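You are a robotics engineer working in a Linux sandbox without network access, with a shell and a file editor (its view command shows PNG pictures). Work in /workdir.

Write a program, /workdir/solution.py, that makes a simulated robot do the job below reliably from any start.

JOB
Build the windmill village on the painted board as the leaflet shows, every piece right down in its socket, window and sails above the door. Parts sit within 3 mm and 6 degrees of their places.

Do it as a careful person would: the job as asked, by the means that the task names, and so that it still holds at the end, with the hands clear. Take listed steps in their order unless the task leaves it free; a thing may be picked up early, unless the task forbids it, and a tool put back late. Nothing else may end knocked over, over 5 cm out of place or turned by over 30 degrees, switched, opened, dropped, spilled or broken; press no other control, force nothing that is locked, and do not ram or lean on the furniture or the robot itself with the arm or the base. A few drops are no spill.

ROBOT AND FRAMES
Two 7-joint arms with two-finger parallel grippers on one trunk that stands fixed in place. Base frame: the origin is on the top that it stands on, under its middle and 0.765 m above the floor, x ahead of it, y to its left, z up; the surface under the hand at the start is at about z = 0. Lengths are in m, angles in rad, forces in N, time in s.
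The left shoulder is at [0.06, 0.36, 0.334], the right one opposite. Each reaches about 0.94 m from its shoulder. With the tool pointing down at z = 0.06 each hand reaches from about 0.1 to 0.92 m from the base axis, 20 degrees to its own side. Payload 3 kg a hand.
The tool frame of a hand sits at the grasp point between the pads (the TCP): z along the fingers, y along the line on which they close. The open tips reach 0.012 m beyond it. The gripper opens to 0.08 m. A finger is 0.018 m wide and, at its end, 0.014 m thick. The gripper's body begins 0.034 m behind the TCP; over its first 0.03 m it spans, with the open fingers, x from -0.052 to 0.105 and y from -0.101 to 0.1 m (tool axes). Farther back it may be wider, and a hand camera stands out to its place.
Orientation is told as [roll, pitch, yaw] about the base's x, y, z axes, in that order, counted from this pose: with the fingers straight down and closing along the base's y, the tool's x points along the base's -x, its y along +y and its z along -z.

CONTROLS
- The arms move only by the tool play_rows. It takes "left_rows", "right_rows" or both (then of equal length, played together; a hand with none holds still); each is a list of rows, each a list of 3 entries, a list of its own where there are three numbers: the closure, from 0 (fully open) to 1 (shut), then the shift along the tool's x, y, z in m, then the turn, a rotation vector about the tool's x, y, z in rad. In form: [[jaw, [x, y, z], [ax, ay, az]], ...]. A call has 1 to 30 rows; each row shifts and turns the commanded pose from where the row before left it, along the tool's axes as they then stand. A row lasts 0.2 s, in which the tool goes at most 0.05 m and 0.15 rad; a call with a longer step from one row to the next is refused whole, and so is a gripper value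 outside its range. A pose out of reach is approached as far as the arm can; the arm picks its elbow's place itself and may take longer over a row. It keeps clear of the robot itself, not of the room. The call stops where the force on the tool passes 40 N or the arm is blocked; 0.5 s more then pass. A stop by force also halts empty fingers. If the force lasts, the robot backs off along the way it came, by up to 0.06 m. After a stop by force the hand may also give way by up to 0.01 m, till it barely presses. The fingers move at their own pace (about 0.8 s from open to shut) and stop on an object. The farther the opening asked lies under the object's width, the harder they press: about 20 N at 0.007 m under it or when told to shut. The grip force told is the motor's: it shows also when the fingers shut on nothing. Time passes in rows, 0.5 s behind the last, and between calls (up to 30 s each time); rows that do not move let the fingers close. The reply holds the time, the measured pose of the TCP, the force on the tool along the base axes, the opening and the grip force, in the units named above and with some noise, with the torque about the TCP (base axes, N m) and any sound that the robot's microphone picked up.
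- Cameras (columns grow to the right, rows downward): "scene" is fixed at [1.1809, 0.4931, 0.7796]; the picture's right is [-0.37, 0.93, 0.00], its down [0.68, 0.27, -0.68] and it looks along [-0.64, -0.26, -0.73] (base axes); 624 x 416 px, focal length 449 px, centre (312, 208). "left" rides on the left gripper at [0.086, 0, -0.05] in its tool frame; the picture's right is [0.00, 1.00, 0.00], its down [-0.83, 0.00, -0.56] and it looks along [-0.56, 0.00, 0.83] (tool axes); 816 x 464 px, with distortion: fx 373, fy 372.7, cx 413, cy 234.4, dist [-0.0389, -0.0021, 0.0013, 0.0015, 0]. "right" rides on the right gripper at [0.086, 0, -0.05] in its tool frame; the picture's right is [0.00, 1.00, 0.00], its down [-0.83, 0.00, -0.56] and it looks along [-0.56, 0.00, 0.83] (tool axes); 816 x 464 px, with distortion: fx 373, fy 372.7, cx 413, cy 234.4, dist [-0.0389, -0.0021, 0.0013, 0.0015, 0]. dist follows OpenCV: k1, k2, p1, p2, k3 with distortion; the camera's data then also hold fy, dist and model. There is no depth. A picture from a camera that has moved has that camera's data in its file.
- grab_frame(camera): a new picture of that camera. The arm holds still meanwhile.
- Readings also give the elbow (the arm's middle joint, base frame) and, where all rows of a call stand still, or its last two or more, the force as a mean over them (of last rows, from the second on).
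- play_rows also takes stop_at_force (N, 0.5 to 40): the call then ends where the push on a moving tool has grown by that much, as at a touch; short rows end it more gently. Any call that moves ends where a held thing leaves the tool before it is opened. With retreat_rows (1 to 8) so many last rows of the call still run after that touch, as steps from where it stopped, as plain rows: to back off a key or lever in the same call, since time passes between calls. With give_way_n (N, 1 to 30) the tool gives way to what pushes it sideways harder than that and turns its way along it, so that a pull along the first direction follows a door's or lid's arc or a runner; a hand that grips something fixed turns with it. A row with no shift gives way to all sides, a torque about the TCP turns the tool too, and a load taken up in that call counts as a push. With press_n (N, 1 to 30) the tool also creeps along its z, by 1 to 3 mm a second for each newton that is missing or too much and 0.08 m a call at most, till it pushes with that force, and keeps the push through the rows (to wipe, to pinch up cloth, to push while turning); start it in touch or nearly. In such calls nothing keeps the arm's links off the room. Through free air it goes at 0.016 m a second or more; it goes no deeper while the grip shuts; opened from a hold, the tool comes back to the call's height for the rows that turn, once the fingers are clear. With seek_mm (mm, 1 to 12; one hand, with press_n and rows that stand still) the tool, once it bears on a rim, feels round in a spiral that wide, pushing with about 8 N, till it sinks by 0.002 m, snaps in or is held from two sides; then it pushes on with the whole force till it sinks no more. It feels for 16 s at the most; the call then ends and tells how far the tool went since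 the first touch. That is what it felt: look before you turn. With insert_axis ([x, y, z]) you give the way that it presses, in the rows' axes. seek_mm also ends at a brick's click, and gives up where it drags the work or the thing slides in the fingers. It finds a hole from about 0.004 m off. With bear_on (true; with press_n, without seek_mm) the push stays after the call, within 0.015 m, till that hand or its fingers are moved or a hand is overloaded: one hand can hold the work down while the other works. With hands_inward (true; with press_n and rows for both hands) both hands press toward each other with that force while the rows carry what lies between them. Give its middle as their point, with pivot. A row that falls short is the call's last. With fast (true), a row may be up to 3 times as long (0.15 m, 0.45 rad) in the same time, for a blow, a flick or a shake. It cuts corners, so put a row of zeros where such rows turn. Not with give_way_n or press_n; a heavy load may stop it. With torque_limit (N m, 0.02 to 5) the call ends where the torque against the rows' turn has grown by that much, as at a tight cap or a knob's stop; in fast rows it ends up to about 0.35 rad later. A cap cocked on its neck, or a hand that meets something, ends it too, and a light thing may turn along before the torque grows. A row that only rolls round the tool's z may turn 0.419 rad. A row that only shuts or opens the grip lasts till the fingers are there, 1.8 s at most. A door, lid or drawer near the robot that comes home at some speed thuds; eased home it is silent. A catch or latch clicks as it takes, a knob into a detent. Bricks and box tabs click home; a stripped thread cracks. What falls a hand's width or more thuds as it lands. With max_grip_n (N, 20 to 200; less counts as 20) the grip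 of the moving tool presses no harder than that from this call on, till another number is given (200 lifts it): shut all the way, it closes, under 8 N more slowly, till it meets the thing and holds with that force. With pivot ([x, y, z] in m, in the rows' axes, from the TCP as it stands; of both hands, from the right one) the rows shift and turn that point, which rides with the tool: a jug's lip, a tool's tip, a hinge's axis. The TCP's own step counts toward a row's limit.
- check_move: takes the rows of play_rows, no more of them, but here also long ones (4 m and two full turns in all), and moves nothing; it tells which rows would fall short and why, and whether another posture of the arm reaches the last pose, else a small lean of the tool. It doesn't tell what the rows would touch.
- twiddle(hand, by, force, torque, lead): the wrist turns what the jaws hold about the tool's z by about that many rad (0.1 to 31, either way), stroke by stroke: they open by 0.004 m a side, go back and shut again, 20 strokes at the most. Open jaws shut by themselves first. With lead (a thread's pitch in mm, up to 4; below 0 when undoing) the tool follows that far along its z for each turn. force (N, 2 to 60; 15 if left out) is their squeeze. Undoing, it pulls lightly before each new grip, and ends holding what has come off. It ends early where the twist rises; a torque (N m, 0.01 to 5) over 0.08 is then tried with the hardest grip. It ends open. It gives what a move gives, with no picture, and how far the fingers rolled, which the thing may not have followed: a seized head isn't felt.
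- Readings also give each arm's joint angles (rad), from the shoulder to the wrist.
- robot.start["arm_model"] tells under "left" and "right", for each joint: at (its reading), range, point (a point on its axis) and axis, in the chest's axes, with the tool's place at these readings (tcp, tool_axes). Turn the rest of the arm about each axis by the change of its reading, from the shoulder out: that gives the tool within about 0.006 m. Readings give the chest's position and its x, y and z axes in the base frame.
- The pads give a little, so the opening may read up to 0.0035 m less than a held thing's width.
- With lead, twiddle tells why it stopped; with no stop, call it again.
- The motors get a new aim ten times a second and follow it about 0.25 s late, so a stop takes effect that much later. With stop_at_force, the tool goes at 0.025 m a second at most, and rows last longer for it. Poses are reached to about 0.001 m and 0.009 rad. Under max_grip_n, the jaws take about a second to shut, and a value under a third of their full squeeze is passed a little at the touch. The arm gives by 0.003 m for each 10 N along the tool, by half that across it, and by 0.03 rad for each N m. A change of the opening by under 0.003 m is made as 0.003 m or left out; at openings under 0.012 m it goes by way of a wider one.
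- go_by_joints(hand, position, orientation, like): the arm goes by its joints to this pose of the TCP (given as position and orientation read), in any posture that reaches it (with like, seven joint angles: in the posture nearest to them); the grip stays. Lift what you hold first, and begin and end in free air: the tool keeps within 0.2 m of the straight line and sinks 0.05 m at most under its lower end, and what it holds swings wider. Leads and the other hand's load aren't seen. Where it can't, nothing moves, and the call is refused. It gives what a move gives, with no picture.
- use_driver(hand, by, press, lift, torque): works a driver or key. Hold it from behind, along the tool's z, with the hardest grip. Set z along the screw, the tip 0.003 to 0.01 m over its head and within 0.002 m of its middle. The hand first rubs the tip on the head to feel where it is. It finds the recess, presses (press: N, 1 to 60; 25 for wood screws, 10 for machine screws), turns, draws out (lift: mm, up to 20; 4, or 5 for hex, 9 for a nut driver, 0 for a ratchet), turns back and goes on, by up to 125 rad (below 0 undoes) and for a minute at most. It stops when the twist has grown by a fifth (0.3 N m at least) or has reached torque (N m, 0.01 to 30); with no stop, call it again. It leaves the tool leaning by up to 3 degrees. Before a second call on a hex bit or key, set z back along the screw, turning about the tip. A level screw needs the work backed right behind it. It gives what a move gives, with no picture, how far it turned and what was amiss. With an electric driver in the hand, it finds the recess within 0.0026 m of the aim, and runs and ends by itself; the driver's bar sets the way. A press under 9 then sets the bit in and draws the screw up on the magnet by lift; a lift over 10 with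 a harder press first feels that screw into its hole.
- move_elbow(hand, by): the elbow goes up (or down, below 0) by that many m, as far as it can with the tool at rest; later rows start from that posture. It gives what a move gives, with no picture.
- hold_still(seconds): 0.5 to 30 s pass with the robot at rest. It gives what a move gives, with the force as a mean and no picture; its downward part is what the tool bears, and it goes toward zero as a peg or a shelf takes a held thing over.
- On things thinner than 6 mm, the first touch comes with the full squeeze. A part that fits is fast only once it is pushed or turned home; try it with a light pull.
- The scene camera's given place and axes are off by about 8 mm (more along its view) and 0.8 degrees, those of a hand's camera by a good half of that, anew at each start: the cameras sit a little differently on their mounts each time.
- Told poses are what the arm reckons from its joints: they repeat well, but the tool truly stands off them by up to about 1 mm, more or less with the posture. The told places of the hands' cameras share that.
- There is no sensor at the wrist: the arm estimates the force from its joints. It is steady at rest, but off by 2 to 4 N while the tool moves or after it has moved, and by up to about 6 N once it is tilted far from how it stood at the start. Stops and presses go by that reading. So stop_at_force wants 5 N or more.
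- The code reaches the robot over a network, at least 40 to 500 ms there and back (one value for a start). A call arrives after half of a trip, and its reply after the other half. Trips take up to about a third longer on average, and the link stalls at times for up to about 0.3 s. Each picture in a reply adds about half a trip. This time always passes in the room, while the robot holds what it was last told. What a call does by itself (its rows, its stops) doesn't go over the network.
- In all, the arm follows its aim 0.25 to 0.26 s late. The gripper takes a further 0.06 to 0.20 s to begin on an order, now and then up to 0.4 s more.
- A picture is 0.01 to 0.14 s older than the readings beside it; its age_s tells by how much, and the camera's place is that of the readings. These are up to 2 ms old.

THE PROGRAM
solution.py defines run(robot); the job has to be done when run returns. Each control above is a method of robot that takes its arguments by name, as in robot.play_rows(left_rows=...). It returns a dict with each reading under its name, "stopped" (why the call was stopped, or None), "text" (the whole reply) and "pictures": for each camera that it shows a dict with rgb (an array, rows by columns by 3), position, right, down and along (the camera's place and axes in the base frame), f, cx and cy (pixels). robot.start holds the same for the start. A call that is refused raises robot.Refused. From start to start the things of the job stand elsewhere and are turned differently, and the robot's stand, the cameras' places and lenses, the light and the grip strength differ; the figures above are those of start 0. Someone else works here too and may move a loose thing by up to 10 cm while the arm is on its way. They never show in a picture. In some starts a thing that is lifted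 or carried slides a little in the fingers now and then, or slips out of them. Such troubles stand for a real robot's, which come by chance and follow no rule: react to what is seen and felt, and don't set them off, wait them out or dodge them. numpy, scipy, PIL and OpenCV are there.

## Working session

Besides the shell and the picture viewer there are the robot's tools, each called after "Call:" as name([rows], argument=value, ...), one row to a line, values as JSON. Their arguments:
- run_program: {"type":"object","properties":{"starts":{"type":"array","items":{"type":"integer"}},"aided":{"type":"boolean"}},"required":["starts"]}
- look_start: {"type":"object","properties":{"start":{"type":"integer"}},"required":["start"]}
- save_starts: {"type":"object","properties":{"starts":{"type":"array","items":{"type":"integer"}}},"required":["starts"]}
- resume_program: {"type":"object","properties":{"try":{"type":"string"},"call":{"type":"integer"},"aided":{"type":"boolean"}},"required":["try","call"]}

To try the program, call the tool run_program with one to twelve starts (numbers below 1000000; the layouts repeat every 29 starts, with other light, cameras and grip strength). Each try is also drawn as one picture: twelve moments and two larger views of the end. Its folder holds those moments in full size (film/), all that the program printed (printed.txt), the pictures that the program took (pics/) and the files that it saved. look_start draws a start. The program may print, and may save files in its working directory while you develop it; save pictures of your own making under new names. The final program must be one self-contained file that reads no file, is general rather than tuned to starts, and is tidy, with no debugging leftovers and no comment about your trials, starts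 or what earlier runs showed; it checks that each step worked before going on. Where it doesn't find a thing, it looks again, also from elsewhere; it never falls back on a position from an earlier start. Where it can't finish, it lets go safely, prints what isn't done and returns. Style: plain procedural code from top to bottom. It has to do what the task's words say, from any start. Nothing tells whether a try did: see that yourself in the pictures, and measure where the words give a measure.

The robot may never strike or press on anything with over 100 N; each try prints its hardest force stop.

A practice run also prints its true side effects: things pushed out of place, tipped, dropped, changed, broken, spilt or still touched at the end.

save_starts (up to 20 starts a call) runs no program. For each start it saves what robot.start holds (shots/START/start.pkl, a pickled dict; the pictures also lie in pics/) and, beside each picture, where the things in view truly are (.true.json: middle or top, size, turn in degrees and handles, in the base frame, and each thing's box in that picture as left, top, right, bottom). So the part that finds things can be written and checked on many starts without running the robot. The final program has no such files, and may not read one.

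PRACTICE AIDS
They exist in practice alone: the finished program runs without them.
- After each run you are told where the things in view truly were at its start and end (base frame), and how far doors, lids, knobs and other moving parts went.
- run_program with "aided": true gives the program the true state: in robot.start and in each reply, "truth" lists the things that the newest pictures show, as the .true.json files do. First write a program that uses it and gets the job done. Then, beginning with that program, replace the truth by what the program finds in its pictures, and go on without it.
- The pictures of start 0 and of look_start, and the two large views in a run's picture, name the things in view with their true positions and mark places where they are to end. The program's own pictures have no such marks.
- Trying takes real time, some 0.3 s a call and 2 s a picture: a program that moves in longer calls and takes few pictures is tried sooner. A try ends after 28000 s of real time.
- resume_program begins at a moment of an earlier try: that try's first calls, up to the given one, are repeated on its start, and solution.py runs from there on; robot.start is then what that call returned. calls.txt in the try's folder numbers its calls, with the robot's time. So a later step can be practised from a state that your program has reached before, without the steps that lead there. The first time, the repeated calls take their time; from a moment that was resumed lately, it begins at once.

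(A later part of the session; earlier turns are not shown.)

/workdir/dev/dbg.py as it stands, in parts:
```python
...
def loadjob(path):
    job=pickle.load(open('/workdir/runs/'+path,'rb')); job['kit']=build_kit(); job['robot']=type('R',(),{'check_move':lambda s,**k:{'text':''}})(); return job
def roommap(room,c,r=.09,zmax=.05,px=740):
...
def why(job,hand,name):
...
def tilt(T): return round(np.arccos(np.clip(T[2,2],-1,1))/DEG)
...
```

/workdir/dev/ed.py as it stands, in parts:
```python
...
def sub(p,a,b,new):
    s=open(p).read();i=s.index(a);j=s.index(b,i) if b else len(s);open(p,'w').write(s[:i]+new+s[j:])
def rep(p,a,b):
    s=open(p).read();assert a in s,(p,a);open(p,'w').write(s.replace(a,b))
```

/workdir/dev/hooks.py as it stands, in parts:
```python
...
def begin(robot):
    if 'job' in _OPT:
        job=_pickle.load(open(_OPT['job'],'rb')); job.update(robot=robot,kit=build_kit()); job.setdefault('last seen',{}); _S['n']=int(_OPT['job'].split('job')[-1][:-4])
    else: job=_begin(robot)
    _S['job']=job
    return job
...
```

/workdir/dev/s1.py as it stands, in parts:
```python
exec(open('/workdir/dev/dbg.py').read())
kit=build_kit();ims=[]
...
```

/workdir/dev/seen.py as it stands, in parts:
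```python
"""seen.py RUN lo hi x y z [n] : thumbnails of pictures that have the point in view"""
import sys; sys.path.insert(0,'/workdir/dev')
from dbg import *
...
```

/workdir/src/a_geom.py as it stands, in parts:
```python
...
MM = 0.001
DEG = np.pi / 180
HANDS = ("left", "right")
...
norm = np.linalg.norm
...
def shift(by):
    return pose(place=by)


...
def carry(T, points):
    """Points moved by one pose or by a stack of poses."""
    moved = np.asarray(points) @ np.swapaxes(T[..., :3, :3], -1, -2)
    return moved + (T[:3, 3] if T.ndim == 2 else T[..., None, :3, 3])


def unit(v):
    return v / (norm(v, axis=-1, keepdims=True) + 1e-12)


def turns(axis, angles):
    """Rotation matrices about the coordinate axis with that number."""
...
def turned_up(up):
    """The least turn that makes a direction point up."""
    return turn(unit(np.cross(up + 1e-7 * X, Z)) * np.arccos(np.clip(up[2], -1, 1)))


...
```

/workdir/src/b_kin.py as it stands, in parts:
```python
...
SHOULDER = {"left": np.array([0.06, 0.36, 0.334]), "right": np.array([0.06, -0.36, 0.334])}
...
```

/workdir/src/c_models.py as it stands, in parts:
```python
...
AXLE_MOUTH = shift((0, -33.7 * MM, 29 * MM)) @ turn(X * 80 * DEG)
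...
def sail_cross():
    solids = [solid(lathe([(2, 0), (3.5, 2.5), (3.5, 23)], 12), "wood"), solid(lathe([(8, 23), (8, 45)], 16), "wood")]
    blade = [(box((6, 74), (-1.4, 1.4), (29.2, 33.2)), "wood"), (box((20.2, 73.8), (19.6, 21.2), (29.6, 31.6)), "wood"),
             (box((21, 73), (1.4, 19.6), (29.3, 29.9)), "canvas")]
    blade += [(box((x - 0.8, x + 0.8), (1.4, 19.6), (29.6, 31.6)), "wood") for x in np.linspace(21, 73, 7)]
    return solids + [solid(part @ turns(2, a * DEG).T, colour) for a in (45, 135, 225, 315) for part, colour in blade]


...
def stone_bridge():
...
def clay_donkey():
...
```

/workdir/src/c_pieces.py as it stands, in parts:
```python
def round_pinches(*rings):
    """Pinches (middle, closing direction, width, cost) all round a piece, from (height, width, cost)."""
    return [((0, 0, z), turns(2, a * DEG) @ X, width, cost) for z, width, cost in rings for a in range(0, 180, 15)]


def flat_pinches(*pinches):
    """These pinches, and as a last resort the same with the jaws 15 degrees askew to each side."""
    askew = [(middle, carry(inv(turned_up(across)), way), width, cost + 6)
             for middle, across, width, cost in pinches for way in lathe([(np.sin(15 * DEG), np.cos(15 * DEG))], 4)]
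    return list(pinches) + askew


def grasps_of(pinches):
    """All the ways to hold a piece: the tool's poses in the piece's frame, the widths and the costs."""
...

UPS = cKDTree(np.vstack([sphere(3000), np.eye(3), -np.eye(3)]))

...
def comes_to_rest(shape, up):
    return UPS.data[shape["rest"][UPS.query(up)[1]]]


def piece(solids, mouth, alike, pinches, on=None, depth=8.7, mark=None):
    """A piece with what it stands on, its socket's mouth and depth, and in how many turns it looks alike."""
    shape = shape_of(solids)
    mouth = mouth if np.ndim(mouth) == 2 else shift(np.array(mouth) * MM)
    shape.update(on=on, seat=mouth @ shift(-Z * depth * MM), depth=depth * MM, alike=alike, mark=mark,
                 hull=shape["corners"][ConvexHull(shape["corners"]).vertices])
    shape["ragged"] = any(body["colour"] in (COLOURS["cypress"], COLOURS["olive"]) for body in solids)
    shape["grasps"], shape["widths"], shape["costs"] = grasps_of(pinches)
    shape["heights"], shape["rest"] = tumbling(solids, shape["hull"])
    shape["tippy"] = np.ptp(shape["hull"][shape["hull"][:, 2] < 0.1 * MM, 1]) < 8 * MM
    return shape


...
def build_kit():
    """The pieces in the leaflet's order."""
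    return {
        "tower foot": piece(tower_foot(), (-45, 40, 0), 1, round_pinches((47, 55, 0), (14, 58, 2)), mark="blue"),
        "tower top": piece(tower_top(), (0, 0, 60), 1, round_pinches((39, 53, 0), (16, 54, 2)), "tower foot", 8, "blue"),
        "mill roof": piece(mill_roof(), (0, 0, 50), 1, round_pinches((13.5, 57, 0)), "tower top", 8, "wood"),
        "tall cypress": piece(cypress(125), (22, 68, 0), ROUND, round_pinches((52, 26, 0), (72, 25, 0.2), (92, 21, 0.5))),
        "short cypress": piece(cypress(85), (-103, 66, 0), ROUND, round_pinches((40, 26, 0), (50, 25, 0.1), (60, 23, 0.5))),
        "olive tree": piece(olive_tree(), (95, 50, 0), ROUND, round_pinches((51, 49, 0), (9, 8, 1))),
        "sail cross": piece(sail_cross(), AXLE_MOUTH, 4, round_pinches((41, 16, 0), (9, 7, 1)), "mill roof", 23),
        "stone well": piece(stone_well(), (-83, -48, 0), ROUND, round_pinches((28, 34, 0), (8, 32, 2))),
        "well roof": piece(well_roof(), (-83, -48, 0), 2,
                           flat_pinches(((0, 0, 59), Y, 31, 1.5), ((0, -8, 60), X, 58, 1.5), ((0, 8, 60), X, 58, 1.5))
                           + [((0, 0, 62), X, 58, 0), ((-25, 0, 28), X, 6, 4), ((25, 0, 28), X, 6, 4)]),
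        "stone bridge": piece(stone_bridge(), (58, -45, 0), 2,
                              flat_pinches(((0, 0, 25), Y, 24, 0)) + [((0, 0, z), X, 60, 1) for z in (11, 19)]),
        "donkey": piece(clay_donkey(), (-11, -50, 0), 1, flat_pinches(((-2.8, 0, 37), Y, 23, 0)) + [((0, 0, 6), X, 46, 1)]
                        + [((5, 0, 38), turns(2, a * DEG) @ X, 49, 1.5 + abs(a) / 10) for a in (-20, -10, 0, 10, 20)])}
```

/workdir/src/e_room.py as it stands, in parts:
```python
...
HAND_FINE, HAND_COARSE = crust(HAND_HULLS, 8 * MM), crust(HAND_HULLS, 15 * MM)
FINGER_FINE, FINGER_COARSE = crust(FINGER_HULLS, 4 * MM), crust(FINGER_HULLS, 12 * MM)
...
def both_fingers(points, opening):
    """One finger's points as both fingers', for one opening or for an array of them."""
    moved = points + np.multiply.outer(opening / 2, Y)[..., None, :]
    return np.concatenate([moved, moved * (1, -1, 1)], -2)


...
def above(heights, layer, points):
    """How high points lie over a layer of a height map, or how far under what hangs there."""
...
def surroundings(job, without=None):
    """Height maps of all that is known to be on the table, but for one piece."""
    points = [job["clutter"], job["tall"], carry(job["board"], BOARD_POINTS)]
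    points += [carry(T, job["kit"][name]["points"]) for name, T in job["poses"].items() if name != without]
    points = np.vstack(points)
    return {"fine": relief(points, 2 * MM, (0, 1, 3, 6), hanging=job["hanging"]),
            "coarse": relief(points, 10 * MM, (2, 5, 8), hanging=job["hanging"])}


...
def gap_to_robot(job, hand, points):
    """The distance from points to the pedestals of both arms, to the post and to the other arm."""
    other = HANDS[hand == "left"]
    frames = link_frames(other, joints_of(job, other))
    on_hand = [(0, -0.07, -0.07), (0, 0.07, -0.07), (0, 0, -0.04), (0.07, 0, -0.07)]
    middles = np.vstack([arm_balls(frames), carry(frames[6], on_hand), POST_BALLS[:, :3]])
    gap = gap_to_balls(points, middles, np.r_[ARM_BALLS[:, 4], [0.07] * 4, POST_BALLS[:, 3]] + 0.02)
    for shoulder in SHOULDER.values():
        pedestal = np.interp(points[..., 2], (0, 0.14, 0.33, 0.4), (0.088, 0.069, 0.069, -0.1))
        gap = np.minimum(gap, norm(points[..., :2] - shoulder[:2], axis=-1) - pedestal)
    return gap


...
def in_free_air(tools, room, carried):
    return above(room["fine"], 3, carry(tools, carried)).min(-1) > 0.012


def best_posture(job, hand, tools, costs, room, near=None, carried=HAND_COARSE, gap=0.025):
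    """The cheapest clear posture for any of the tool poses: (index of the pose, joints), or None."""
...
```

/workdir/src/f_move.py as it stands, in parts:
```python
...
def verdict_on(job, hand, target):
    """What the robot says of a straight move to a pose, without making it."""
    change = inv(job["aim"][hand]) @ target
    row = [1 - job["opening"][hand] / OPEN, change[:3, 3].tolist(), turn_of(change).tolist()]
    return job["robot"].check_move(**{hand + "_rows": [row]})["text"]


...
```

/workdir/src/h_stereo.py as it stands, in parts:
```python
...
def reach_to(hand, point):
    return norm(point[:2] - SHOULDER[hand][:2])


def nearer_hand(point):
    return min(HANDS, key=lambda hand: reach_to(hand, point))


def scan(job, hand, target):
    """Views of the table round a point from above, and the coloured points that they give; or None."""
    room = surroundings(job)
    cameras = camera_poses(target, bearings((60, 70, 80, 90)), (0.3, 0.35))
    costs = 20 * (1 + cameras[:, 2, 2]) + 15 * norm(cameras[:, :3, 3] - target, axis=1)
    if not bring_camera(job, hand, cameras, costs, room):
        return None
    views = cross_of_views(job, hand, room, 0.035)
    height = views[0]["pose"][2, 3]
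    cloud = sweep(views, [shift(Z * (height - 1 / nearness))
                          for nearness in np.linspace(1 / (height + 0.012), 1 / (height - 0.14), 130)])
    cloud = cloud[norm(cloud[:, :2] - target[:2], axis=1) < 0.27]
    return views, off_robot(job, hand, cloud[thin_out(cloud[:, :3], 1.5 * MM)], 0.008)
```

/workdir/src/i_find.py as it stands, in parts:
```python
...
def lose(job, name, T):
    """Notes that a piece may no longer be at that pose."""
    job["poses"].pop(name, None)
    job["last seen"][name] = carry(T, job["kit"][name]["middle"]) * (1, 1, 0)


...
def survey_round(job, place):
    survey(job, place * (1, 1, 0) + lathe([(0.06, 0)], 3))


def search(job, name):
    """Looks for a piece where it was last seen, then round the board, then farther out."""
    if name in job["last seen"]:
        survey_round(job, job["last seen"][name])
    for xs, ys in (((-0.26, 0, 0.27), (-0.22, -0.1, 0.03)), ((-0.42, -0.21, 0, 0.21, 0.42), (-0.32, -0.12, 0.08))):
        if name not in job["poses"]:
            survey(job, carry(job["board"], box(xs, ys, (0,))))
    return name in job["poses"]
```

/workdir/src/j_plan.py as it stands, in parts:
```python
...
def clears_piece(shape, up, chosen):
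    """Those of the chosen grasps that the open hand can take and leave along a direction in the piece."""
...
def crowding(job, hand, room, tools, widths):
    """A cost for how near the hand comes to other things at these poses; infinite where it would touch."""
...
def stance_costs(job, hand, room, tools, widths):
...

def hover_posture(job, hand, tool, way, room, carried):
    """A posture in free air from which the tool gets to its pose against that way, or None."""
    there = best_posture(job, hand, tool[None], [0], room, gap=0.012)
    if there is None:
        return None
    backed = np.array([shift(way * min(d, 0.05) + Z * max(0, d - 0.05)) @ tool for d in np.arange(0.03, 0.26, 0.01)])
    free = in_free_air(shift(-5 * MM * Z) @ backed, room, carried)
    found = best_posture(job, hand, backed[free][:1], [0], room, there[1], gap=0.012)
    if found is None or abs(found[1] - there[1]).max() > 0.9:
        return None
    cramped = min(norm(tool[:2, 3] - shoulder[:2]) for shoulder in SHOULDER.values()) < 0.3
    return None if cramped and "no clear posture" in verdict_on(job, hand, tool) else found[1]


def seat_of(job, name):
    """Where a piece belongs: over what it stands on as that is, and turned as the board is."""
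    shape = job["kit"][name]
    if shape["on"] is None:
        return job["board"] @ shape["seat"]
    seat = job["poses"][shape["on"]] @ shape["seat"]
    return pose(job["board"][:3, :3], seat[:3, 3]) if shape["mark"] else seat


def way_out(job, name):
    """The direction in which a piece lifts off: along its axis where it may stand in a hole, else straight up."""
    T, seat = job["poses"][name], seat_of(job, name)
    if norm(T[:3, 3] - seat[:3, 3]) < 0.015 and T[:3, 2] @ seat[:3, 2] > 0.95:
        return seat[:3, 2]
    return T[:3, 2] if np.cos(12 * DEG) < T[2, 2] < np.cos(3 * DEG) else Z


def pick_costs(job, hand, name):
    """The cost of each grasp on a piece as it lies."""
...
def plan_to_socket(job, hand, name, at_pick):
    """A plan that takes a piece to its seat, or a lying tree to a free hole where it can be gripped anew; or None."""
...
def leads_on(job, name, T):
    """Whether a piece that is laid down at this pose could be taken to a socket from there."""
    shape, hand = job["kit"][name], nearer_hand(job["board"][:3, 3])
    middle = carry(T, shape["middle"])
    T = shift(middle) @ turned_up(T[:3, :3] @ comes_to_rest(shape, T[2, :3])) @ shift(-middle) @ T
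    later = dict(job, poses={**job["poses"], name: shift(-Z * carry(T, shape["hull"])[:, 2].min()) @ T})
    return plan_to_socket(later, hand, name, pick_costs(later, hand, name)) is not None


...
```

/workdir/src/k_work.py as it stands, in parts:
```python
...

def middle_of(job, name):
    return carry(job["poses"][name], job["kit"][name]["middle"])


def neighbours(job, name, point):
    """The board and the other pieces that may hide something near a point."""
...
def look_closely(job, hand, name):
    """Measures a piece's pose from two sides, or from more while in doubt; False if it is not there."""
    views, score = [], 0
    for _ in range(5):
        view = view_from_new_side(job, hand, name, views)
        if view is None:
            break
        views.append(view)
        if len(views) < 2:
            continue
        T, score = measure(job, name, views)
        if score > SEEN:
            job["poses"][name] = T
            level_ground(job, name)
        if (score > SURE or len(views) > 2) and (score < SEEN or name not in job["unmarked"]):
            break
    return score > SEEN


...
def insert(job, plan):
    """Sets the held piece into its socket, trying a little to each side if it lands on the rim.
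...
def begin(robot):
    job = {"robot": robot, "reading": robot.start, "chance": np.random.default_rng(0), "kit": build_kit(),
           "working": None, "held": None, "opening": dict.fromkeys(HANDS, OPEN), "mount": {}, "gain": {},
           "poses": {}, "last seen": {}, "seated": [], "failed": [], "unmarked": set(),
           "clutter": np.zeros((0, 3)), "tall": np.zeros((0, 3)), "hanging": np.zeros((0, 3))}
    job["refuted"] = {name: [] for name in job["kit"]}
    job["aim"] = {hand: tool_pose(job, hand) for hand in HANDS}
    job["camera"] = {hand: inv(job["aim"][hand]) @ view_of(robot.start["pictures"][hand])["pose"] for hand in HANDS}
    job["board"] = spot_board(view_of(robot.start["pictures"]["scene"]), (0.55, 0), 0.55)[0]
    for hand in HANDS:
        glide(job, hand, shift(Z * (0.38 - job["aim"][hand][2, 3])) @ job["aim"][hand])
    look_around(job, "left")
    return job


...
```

```bash
cd /workdir
python3 - <<'EOF'
import sys; sys.path.insert(0,'/workdir/dev')
from ed import *
rep('e_room.py',"(0, 0.14, 0.33, 0.4), (0.088, 0.069, 0.069, -0.1)","(0.02, 0.07, 0.2, 0.33, 0.4), (0.078, 0.092, 0.072, 0.072, -0.1)")
rep('h_stereo.py','1.5 * MM)], 0.008)','1.5 * MM)], 0.004)')
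rep('j_plan.py','''    """The direction in which a piece lifts off: along its axis where it may stand in a hole, else straight up."""
    T, seat = job["poses"][name], seat_of(job, name)
    if norm(T[:3, 3] - seat[:3, 3]) < 0.015 and T[:3, 2] @ seat[:3, 2] > 0.95:
        return seat[:3, 2]
''','''    """The direction in which a piece lifts off: along its axis where it may stand in a hole, and away from a pedestal."""
    T, seat, middle = job["poses"][name], seat_of(job, name), middle_of(job, name)
    if norm(T[:3, 3] - seat[:3, 3]) < 0.015 and T[:3, 2] @ seat[:3, 2] > 0.95:
        return seat[:3, 2]
    outward = (middle - SHOULDER[nearer_hand(middle)]) * (1, 1, 0)
    if norm(outward) < 0.155:
        return unit(Z + 0.7 * unit(outward))
''')
sub('j_plan.py','def hover_posture(','def seat_of(','''def hover_posture(job, hand, tool, way, room, carried):
    """A posture in free air from which the tool gets to its pose against that way, or None."""
    there = best_posture(job, hand, tool[None], [0], room, gap=0.012)
    backed = np.array([shift(way * min(d, 0.05) + Z * max(0, d - 0.05)) @ tool for d in np.arange(0.03, 0.26, 0.01)])
    if there is None or above(room["fine"], 1, carry(backed[:3], HAND_COARSE)).min() < 3 * MM:
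        return None
    hover = backed[in_free_air(shift(-5 * MM * Z) @ backed, room, carried)][:1]
    found = best_posture(job, hand, hover, [0], room, there[1], gap=0.012)
    if found is None or abs(found[1] - there[1]).max() > 0.9:
        return None
    if reach_to(nearer_hand(tool[:3, 3]), tool[:3, 3]) < 0.3:
        if any("no clear posture" in verdict_on(job, hand, target) for target in (tool, hover[0])):
            return None
    return found[1]


def middle_of(job, name):
    return carry(job["poses"][name], job["kit"][name]["middle"])


''')
rep('k_work.py','''def middle_of(job, name):
    return carry(job["poses"][name], job["kit"][name]["middle"])


''','')
# grasp filter
rep('c_pieces.py','''UPS = cKDTree''','''def closes_cleanly(shape, grasps, widths):
    """Whether the closing fingers stay off all of a piece but what they are to pinch."""
    corner = shape["corners"].min(0) - 3 * MM
    size = ((shape["corners"].max(0) - corner) / MM).astype(int) + 4
    cells = corner + (np.indices(size).reshape(3, -1).T + 0.5) * MM
    taken = np.isfinite(shape["tree"].query(cells, distance_upper_bound=1.3 * MM)[0]).reshape(size)
    clean = []
    for k in range(0, len(grasps), 500):
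        points = carry(grasps[k:k + 500], both_fingers(FINGER_FINE, widths[k:k + 500] + 6 * MM))
        at = np.clip(((points - corner) / MM).astype(int), 0, size - 1)
        clean.append(~taken[at[..., 0], at[..., 1], at[..., 2]].any(1))
    return np.concatenate(clean)


UPS = cKDTree''')
rep('c_pieces.py','''    shape["grasps"], shape["widths"], shape["costs"] = grasps_of(pinches)
''','''    grasps, widths, costs = grasps_of(pinches)
    clean = closes_cleanly(shape, grasps, widths)
    shape.update(grasps=grasps[clean], widths=widths[clean], costs=costs[clean])
''')
sub('c_pieces.py','        "sail cross": piece(','        "stone well"','''        "sail cross": piece(sail_cross(), AXLE_MOUTH, 4, [((0, 0, 41), across, 16, 0) for across in (X, Y)]
                            + round_pinches((41, 16, 4), (9, 7, 3)), "mill roof", 23),
''')
sub('c_pieces.py','        "stone bridge": piece(',None,'''        "stone bridge": piece(stone_bridge(), (58, -45, 0), 2,
                              flat_pinches(((0, 0, 25), Y, 24, 0)) + [((0, 0, z), X, 60, 1) for z in (11, 19)]
                              + [((x, 0, 18), Y, 24, 1.5) for x in (-22, 22)]),
        "donkey": piece(clay_donkey(), (-11, -50, 0), 1,
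                        flat_pinches(((-2.8, 0, 37), Y, 23, 0)) + [((0, 0, 6), X, 46, 1), ((5, 0, 38), X, 49, 2)]
                        + [((-2.8, 0, 36), turns(2, a * DEG) @ Y, 23, 1) for a in (-38, 38)]
                        + [((x, 0, 7), Y, 19.4, 1.5) for x in (-15, 5)])}


''')
# ghosts
rep('e_room.py','''    points += [carry(T, job["kit"][name]["points"]) for name, T in job["poses"].items() if name != without]
''','''    points += [carry(T, job["kit"][name]["points"]) for name, T in {**job["lost"], **job["poses"]}.items() if name != without]
''')
rep('i_find.py','''    job["last seen"][name] = carry(T, job["kit"][name]["middle"]) * (1, 1, 0)
''','''    job["lost"][name] = T
''')
rep('i_find.py','''    if name in job["last seen"]:
        survey_round(job, job["last seen"][name])
''','''    if name in job["lost"]:
        survey_round(job, carry(job["lost"][name], job["kit"][name]["middle"]))
''')
rep('i_find.py','''            job["poses"][name] = T
''','''            job["poses"][name] = T
            job["lost"].pop(name, None)
''')
rep('k_work.py','"last seen": {}','"lost": {}')
rep('c_pieces.py','''def piece(solids''','''def settled(shape, T):
    """The pose that a piece falls into when it is let go on the table."""
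    middle = carry(T, shape["middle"])
    T = shift(middle) @ turned_up(T[:3, :3] @ comes_to_rest(shape, T[2, :3])) @ shift(-middle) @ T
    return shift(-Z * carry(T, shape["hull"])[:, 2].min()) @ T


def piece(solids''')
sub('j_plan.py','''    shape, hand = job["kit"][name], nearer_hand(job["board"][:3, 3])
    middle''','    return plan_to_socket(later','''    hand = nearer_hand(job["board"][:3, 3])
    later = dict(job, poses={**job["poses"], name: settled(job["kit"][name], T)})
''')
for p in ('/workdir/dev/hooks.py','/workdir/dev/dbg.py'): rep(p,"setdefault('last seen',{})","setdefault('lost',{})")
rep('/workdir/dev/dbg.py',"job['kit']=build_kit(); job['robot']","job['kit']=build_kit(); job.setdefault('lost',{}); job['robot']")
EOF
cat > dev/t1.py <<'EOF'
import sys; sys.path.insert(0,'/workdir/dev')
import dbg
from dbg import *
cc=dbg.closes_cleanly
def c2(s,g,w):
    r=cc(s,g,w);print({round(x*1000):'%d/%d'%(r[w==x].sum(),(w==x).sum()) for x in np.unique(w)});return r
dbg.closes_cleanly=c2
t=time.time();job=loadjob('020_start65/job962.pkl');print(time.time()-t)
name='olive tree';sh=job['kit'][name]
for hand in HANDS:
    why(job,hand,name)
    ch=clears_piece(sh,Z,np.arange(len(sh['grasps'])));tools=seat_of(job,name)@sh['grasps'][ch];room=surroundings(job,name)
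    c=crowding(job,hand,room,tools,sh['widths'][ch]);s=stance_costs(job,hand,room,tools,sh['widths'][ch])
    tl=np.array([180-tilt(T) for T in tools]);print(len(ch),np.unique(tl[np.isfinite(c)],return_counts=True),np.unique(tl[np.isfinite(s)],return_counts=True))
    ap=pick_costs(job,hand,name);ok=np.isfinite(ap);print('pick ok',np.unique([180-tilt(G) for G in sh['grasps'][ok]],return_counts=True))
EOF
python3 dev/t1.py
```

```text
{55: '4266/5760', 58: '3358/5760'}
{53: '5379/5760', 54: '5759/5760'}
{57: '3806/5760'}
{21: '5559/5760', 25: '5760/5760', 26: '5760/5760'}
{23: '5716/5760', 25: '5760/5760', 26: '5760/5760'}
{8: '4324/5760', 49: '5760/5760'}
{7: '2611/5760', 16: '361/6720'}
{32: '5760/5760', 34: '5760/5760'}
{6: '612/960', 31: '1440/2400', 58: '1984/5280'}
{24: '2212/3360', 60: '960/960'}
{19: '960/960', 23: '2635/3360', 46: '480/480', 49: '480/480'}
4.07510781288147
w 0.008 clear 700 finger best 3.8 6 closed 8 hand 132 crowd 0 stance 0
w 0.049 clear 1020 finger best 19.7 396 closed 488 hand 203 crowd 0 stance 0
spots [[0.38, 0.18], [0.42, 0.16], [0.46, 0.12], [0.48, 0.09], [0.42, 0.12], [0.38, 0.14], [0.42, 0.2], [0.34, 0.14]]
2520 (array([ 0,  7,  8, 15, 22, 23, 30, 37, 38, 45, 53, 60, 68, 75]), array([ 61,  35,  75,  98,  11,  88, 101,   5,  89,  80,  47,  32,  30,   8])) (array([ 0,  7,  8, 15, 22, 23, 30, 37, 38, 45, 53, 60, 68, 75]), array([ 61,  35,  75,  98,  11,  88, 101,   5,  89,  80,  47,  27,  25,   4]))
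pick ok (array([], dtype=float64), array([], dtype=int64))
w 0.008 clear 700 finger best 3.8 6 closed 8 hand 132 crowd 8 stance 8
w 0.049 clear 1020 finger best 19.7 396 closed 488 hand 203 crowd 110 stance 102
spots [[0.5, -0.33], [0.38, 0.18], [0.5, -0.37], [0.42, 0.16], [0.46, 0.12], [0.48, 0.09], [0.42, 0.12], [0.38, 0.14]]
2520 (array([ 0,  7,  8, 15, 22, 23, 30, 37, 38, 45, 53, 60, 68, 75]), array([ 61,  35,  75,  98,  11,  88, 101,   5,  89,  80,  47,  35,  35,   9])) (array([ 0,  7,  8, 15, 22, 23, 30, 37, 38, 45, 53, 60, 68, 75]), array([ 61,  35,  75,  98,  11,  88, 101,   5,  89,  80,  47,  35,  20,   1]))
pick ok (array([ 53,  60,  68,  75,  83,  90,  98, 105, 113]), array([ 2, 10, 15, 13, 13, 16, 18, 16,  7]))
```

```bash
cd /workdir && wc -l src/*.py dev/*.py && ls runs | tail -12
```

```text
    85 src/a_geom.py
    79 src/b_kin.py
   175 src/c_models.py
   105 src/c_pieces.py
   229 src/d_fit.py
   177 src/e_room.py
   167 src/f_move.py
   173 src/g_board.py
   119 src/h_stereo.py
   235 src/i_find.py
   254 src/j_plan.py
   403 src/k_work.py
    37 dev/cal1.py
     5 dev/cn.py
    74 dev/dbg.py
    19 dev/e1.py
    36 dev/e2.py
    32 dev/e3.py
    22 dev/e4.py
     6 dev/ed.py
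    44 dev/explib.py
    18 dev/f1.py
   135 dev/hooks.py
    31 dev/lg.py
    10 dev/m1.py
    22 dev/m2.py
    32 dev/m3.py
    15 dev/m5.py
    65 dev/m6.py
    41 dev/m7.py
    51 dev/off.py
     8 dev/ov.py
    29 dev/p1.py
     7 dev/s1.py
    15 dev/seen.py
    27 dev/st1.py
    15 dev/t1.py
     3 dev/t2.py
    11 dev/t3.py
     4 dev/t4.py
     7 dev/t5.py
    12 dev/t6.py
     6 dev/t7.py
    22 dev/t8.py
  3062 total
013_start0
014_start0
015_start0
016_start0
017_start0
018_start0
019_start30
019_start36
020_start46
020_start51
020_start59
020_start65
```

```bash
cd /workdir && cat src/k_work.py
```

```text
# ---------------------------------------------------------------- looking closely

GLIMPSED, SEEN, SURE = 0.52, 0.62, 0.74  # scores of a fit


def neighbours(job, name, point):
    """The board and the other pieces that may hide something near a point."""
    return [(BOARD_BULK, job["board"])] + [(job["kit"][other], T) for other, T in job["poses"].items()
                                           if other != name and norm(T[:3, 3] - point) < 0.2]


def move_board(job, board):
    """Takes a new pose of the board, and with it of all that stands on it."""
    for name, T in job["poses"].items():
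        if (abs(carry(inv(job["board"]), T[:3, 3])[:2]) < BOARD_HALF * MM).all():
            job["poses"][name] = board @ inv(job["board"]) @ T
    job["board"] = board


def follow_board(job, view):
    seen = board_seen(job, view)
    if seen is not None:
        move_board(job, seen)
    return seen is not None


def tied_to_board(job, view):
    """The view with its pose taken from the board's paint, where that shows."""
    seen = board_seen(job, view)
    if seen is None:
        return view
    change = job["board"] @ inv(seen)
    return dict(view, pose=change @ view["pose"], tool=change @ view["tool"],
                fingers=[(shape, change @ T) for shape, T in view["fingers"]])


def find_board(job, hand):
    """Looks at the whole board from above, in case that it has been moved."""
    for distance in (0.28, 0.38):
        cameras = camera_poses(job["board"][:3, 3], bearings((60, 75, 90)), (distance,))
        if bring_camera(job, hand, cameras, 8 * (1 + cameras[:, 2, 2]), surroundings(job)):
            view = snap(job, hand)
            if follow_board(job, view):
                return True
            seen = board_seen(dict(job, board=spot_board(view, job["board"][:3, 3], 0.3)[0]), view, 30)
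            if seen is not None:
                move_board(job, seen)
                return follow_board(job, view)
    return False


def view_from_new_side(job, hand, name, views):
    """One more close view of a piece, from a side that these views leave out; or None."""
    shape, T = job["kit"][name], job["poses"][name]
    middle = carry(T, shape["middle"])
    near = 0.11 + 1.2 * shape["radius"]
    ways = np.array(bearings((35, 50, 65), 30))
    costs = 1.5 * abs(ways[:, 2] + 0.7)
    for view in views:
        costs += 4 * np.maximum(0, ways @ unit(middle - view["pose"][:3, 3]) - (0.0 if name in job["unmarked"] else 0.45))
    if shape["mark"] and not views:
        costs -= ways @ T[:3, 1]
    for other in neighbours(job, name, middle):
        costs += [4 * hidden_by(*other, middle - near * way, carry(T, shape["points"][:30])).mean() for way in ways]
    cameras = camera_poses(middle, ways, (near, near + 0.05, near + 0.12), range(0, 360, 45))
    costs = np.repeat(costs, len(cameras) // len(ways)) + 12 * norm(cameras[:, :3, 3] - middle, axis=1)
    if not bring_camera(job, hand, cameras, 3 * costs, surroundings(job)):
        return None
    view = snap(job, hand)
    return tied_to_board(job, view) if (abs(carry(inv(job["board"]), middle)[:2]) < BOARD_HALF * MM).all() else view


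def level_ground(job, name):
    """Takes the grain out of the heights round a piece, as its lowest point tells what it rests on."""
    shape, T, clutter = job["kit"][name], job["poses"][name], job["clutter"]
    ground = max(0, carry(T, shape["hull"])[:, 2].min())
    near = norm(clutter[:, :2] - carry(T, shape["middle"])[:2], axis=1) < shape["radius"] + 0.04
    clutter[near & (abs(clutter[:, 2] - ground - 1.25 * MM) < 1.25 * MM), 2] = ground


def measure(job, name, views):
    """A piece's pose in these views, allowing that it has leaned over on its peg: (pose, score)."""
    shape, T = job["kit"][name], job["poses"][name]
    others = neighbours(job, name, T[:3, 3])
    leaning = [T @ turn(way) for way in lathe([(9 * DEG, 0)], 8) if shape["tippy"]]
    T, score = best_fit(shape, views, loose_belief(shape, T, 3, 6), others, job["chance"], 8 * len(views) - 8, leaning)
    if shape["mark"] and name not in job["seated"]:
        T, clarity = face_mark(shape, T, views, others)
        (job["unmarked"].discard if clarity > 0.2 else job["unmarked"].add)(name)
    if shape["mark"]:
        return best_fit(shape, views, belief(T, T, 1.5, (2, 2, 5)), others, job["chance"], 4)
    return best_fit(shape, views, loose_belief(shape, T, 2, 3), others, job["chance"], 4)


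def look_closely(job, hand, name):
    """Measures a piece's pose from two sides, or from more while in doubt; False if it is not there."""
    views, score = [], 0
    for _ in range(5):
        view = view_from_new_side(job, hand, name, views)
        if view is None:
            break
        views.append(view)
        if len(views) < 2:
            continue
        T, score = measure(job, name, views)
        if score > SEEN:
            job["poses"][name] = T
            level_ground(job, name)
        if (score > SURE or len(views) > 2) and (score < SEEN or name not in job["unmarked"]):
            break
    return score > SEEN


def seat_error(job, name):
    """How far a piece is from its seat: (sideways, along the socket, angle)."""
    shape = job["kit"][name]
    off = inv(seat_of(job, name)) @ job["poses"][name]
    angle = min(norm(turn_of(off @ spin)) for spin in spins_of(shape))
    return norm(off[:2, 3]), off[2, 3], np.arccos(min(1, off[2, 2])) if shape["alike"] == ROUND else angle


def sits_well(job, name):
    """Whether a piece is in its place, with more to spare when it has just been set. The sails droop on their axle."""
    aside, proud, angle = seat_error(job, name)
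    limit = 5 if name in job["seated"] or name == "sail cross" else 3.5
    return aside < 2.5 * MM and abs(proud) < 2 * MM and angle < limit * DEG


# ---------------------------------------------------------------- picking up and setting down

TOUCH = 7
OVERSHOOT = 6 * MM
TRIES = 12


def see_held(job, view):
    """Measures how the piece sits in the fingers, as it may have slid."""
    held = job["held"]
    shape, T = job["kit"][held["name"]], view["tool"] @ held["pose"]
    sliding = belief(T, view["tool"], (4, 0.7, 4), (3, 8, 4))
    followed = follow_skin(shape, *held["first seen"], view, sliding) if shape["ragged"] else None
    if followed is not None:
        held["pose"] = inv(view["tool"]) @ followed
        return True
    others = neighbours(job, held["name"], T[:3, 3])
    still = best_fit(shape, [view], belief(T, view["tool"], 0.5, 1.5), others, job["chance"], 1)
    slid = best_fit(shape, [view], sliding, others, job["chance"], 12)
    T, score = slid if slid[1] > still[1] + 0.04 else still
    held["pose"] = inv(view["tool"]) @ T
    return score > GLIMPSED


def back_off(job, hand, way):
    glide(job, hand, shift(0.035 * way) @ job["aim"][hand], 0.008)


def approach(job, hand, name):
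    """Plans a piece's next move and brings the open hand over its grip. Gives the plan, or None."""
    shape, room = job["kit"][name], surroundings(job)
    for _ in range(6):
        plan = plan_move(job, hand, name)
        if plan is None:
            break
        tool = job["poses"][name] @ shape["grasps"][plan["grasp"]]
        set_jaws(job, hand, roomy_opening(surroundings(job, name), tool, shape["widths"][plan["grasp"]]))
        if travel(job, hand, plan["joints"], room) and "fall short" not in verdict_on(job, hand, tool):
            return plan
        job["failed"].append(tool)
    return None


def pick(job, hand, name, grasp):
    """Takes a piece up, after a last look that it still lies there."""
    shape, way, wide = job["kit"][name], way_out(job, name), job["opening"][hand]
    hold, width = shape["grasps"][grasp], shape["widths"][grasp]
    others = neighbours(job, name, job["poses"][name][:3, 3])
    T, score = best_fit(shape, [snap(job, hand)], loose_belief(shape, job["poses"][name], 0.7, 0.3), others, job["chance"], 3)
    if score < GLIMPSED:
        return False
    glide(job, hand, shift(way * (way @ (job["aim"][hand] - T @ hold)[:3, 3])) @ T @ hold)
    if glide(job, hand, T @ hold, 0.005, stop_at_force=TOUCH + 2) and settle(job, hand, T @ hold):
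        view = snap(job, hand)
        T = fit_edges(shape, T, [view], loose_belief(shape, T, 0.5, 0.2), others, (5, 3))[0]
        gripped = set_jaws(job, hand, 0)
        if abs(gripped - width) < 6 * MM and gripped > 1.5 * MM:
            job["held"] = {"hand": hand, "name": name, "pose": inv(tool_pose(job, hand)) @ T, "width": gripped,
                           "first seen": (T, view)}
            del job["poses"][name]
            see_held(job, snap(job, hand))
            back_off(job, hand, way)
            return True
        set_jaws(job, hand, max(wide, gripped + PLAY))
    job["failed"].append(T @ hold)
    back_off(job, hand, way)
    return False


def let_go(job, way):
    held = job["held"]
    tool = tool_pose(job, held["hand"])
    wide = roomy_opening(surroundings(job), tool, held["width"] + MM)
    job["poses"][held["name"]] = tool @ held["pose"]
    if not holding(job):
        lose(job, held["name"], tool @ held["pose"])
    job["held"] = None
    set_jaws(job, held["hand"], wide)
    back_off(job, held["hand"], way)


def carry_over(job, goal, way):
    """Brings the held piece to free air over a goal."""
    hand, room = job["held"]["hand"], surroundings(job)
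    joints = hover_posture(job, hand, goal @ inv(job["held"]["pose"]), way, room, carried_points(job, hand))
    return joints is not None and travel(job, hand, joints, room) and holding(job)


def lay_down(job, goal):
    """Lowers the held piece onto the table till it touches."""
    held = job["held"]
    hand = held["hand"]
    if not carry_over(job, goal, Z):
        return False
    tool = goal @ inv(held["pose"])
    see_held(job, snap(job, hand))
    tool = shift(-Z * carry(tool @ held["pose"], job["kit"][held["name"]]["hull"])[:, 2].min()) @ tool
    if glide(job, hand, shift(Z * 4 * MM) @ tool, 0.005, stop_at_force=TOUCH + 2):
        glide(job, hand, shift(-Z * MM) @ tool, 0.001, stop_at_force=TOUCH)
    let_go(job, Z)
    return True


def line_up(job, plan, offset):
    """Steers the held piece by sight to an offset from its seat."""
    held = job["held"]
    hand = held["hand"]
    for _ in range(4):
        target = seat_of(job, plan["socket"]) @ shift(offset) @ plan["spin"] @ inv(held["pose"])
        change = inv(tool_pose(job, hand) @ held["pose"]) @ target @ held["pose"]
        if norm(change[:3, 3]) < 0.5 * MM and norm(turn_of(change)) < 0.8 * DEG:
            break
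        if norm(change[:3, 3]) > 5 * MM and not glide(job, hand, target, 0.005, stop_at_force=TOUCH + 2):
            return False
        settle(job, hand, target)
        view = snap(job, hand)
        follow_board(job, view)
        if not holding(job) or not see_held(job, view):
            return False
    return True


def way_left(job, seat):
    """How far the held piece still has to go along its socket."""
    return (tool_pose(job, job["held"]["hand"]) @ job["held"]["pose"] - seat)[:3, 3] @ seat[:3, 2]


def advance(job, seat, left):
    hand = job["held"]["hand"]
    glide(job, hand, shift(seat[:3, 2] * (left - way_left(job, seat))) @ job["aim"][hand], 0.0012, stop_at_force=TOUCH)
    return snap(job, hand)


def lower_in(job, seat):
    """Lowers the held piece till it touches; False if that is on the socket's rim."""
    see_held(job, advance(job, seat, -OVERSHOOT))
    return way_left(job, seat) < job["kit"][job["held"]["name"]]["depth"] - 3.5 * MM


def slide_in(job, seat):
    """Slides the sails' axle in. The mill would tip before any force is felt, so its roof is watched instead."""
    held = job["held"]
    shape = job["kit"][held["name"]]

    def roof_at(left, prior):
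        view = tied_to_board(job, advance(job, seat, left))
        sails = (shape, view["tool"] @ held["pose"])
        return best_fit(job["kit"][shape["on"]], [view], prior, [sails], job["chance"], 6)[0]

    roof = job["poses"][shape["on"]]
    yielding = belief(roof, seat, (0.3, 0.3, 2.5), 0.3)
    for left in np.array([0.85, 0.65, 0.4, 0.2]) * shape["depth"]:
        if departure(yielding, roof_at(left, yielding))[2] < -2 * MM:
            job["poses"][shape["on"]] = roof_at(shape["depth"] + 2 * MM, belief(roof, roof, (0.7, 0.7, 0.1), (0.1, 0.1, 3)))
            return False
    advance(job, seat, 0)
    return True


def bring_to_socket(job, plan):
    """Brings the held piece over its socket; False if it has slid so that the hand would not fit there."""
    held = job["held"]
    hand = held["hand"]
    for _ in range(3):
        seat = seat_of(job, plan["socket"]) @ plan["spin"]
        expected = seat @ inv(held["pose"])
        if not carry_over(job, seat, seat[:3, 2]):
            return False
        view = snap(job, hand)
        if not see_held(job, view) or not (follow_board(job, view) or find_board(job, hand)):
            return False
        tool = seat_of(job, plan["socket"]) @ plan["spin"] @ inv(held["pose"])
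        if norm((tool - expected)[:3, 3]) < 6 * MM and norm((view["tool"] - tool_pose(job, hand))[:3, 3]) < 2 * MM:
            points = np.vstack([HAND_FINE, both_fingers(FINGER_FINE, np.float64(held["width"] + LEAST_PLAY))])
            return above(surroundings(job)["fine"], 0, carry(tool, points)).min() > -2 * MM
    return False


def insert(job, plan):
    """Sets the held piece into its socket, trying a little to each side if it lands on the rim.

    A top-heavy piece is let go just clear of the socket's walls and floor, as it tips when it is under strain."""
    hand, shape = job["held"]["hand"], job["kit"][job["held"]["name"]]
    if not bring_to_socket(job, plan):
        return False
    way = seat_of(job, plan["socket"])[:3, 2]
    for aside in np.vstack([np.zeros((2, 3)), lathe([(1.5 * MM, 0)], 4), lathe([(2.8 * MM, 0)], 6)]):
        if not line_up(job, plan, aside + Z * (shape["depth"] + 4 * MM)):
            break
        seat = seat_of(job, plan["socket"])
        if (lower_in if way[2] > 0.9 else slide_in)(job, seat):
            if shape["tippy"] and way[2] > 0.9:
                line_up(job, plan, aside + Z * (way_left(job, seat) + 1.6 * MM))
            let_go(job, way)
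            return True
        glide(job, hand, shift(way * 6 * MM) @ job["aim"][hand], 0.003)
    back_off(job, hand, way)
    return False


def move_piece(job, hand, name, plan):
    """Carries out a plan. A piece that can't be set down as planned is laid aside; one that slips out is sought."""
    came_from = job["poses"][name]
    if not pick(job, hand, name, plan["grasp"]):
        return
    if insert(job, plan) if plan["socket"] else lay_down(job, plan["pose"]):
        return
    held = job["held"]
    if holding(job):
        aside = next(resting_plans(job, hand, name, inv(held["pose"])[None], [held["width"]], np.zeros(1)), None)
        if (aside and lay_down(job, aside["pose"])) or lay_down(job, came_from):
            return
    if holding(job):
        glide(job, hand, shift(-Z * job["aim"][hand][2, 3]) @ job["aim"][hand], 0.003, stop_at_force=TOUCH)
    let_go(job, Z)


def set_piece(job, name):
    """Looks, moves and looks again till a piece is seen to sit in its place."""
    for tries_left in range(TRIES, -1, -1):
        if name not in job["poses"] and not search(job, name):
            return False
        place = middle_of(job, name)
        hands = sorted(HANDS, key=lambda hand: reach_to(hand, job["board"][:3, 3]) + 5 * max(0.75, reach_to(hand, place)))
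        for hand in hands:
            if not make_ready(job, hand):
                continue
            if not look_closely(job, hand, name) and hand == hands[0]:
                job["refuted"][name].append(job["poses"][name])
                lose(job, name, job["poses"][name])
                break
            if sits_well(job, name):
                return True
            if not tries_left or any(job["kit"][other]["on"] == name for other in job["seated"]):
                return False
            if tries_left == TRIES and norm(middle_of(job, name) - place) > 8 * MM:
                lose(job, name, job["poses"][name])
                break
            plan = approach(job, hand, name)
            if plan:
                move_piece(job, hand, name, plan)
                break
        else:
            survey_round(job, place)
    return False


# ---------------------------------------------------------------- the job

def begin(robot):
    job = {"robot": robot, "reading": robot.start, "chance": np.random.default_rng(0), "kit": build_kit(),
           "working": None, "held": None, "opening": dict.fromkeys(HANDS, OPEN), "mount": {}, "gain": {},
           "poses": {}, "lost": {}, "seated": [], "failed": [], "unmarked": set(),
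           "clutter": np.zeros((0, 3)), "tall": np.zeros((0, 3)), "hanging": np.zeros((0, 3))}
    job["refuted"] = {name: [] for name in job["kit"]}
    job["aim"] = {hand: tool_pose(job, hand) for hand in HANDS}
    job["camera"] = {hand: inv(job["aim"][hand]) @ view_of(robot.start["pictures"][hand])["pose"] for hand in HANDS}
    job["board"] = spot_board(view_of(robot.start["pictures"]["scene"]), (0.55, 0), 0.55)[0]
    for hand in HANDS:
        glide(job, hand, shift(Z * (0.38 - job["aim"][hand][2, 3])) @ job["aim"][hand])
    look_around(job, "left")
    return job


def run(robot):
    job = begin(robot)
    for name in job["kit"]:
        if name not in job["seated"]:
            if not set_piece(job, name):
                break
            job["seated"].append(name)
    undone = [name for name in job["kit"] if name not in job["seated"] or not set_piece(job, name)]
    for hand in HANDS:
        park(job, hand)
    print("Not done: " + ", ".join(undone) if undone else "The village is built.")
```

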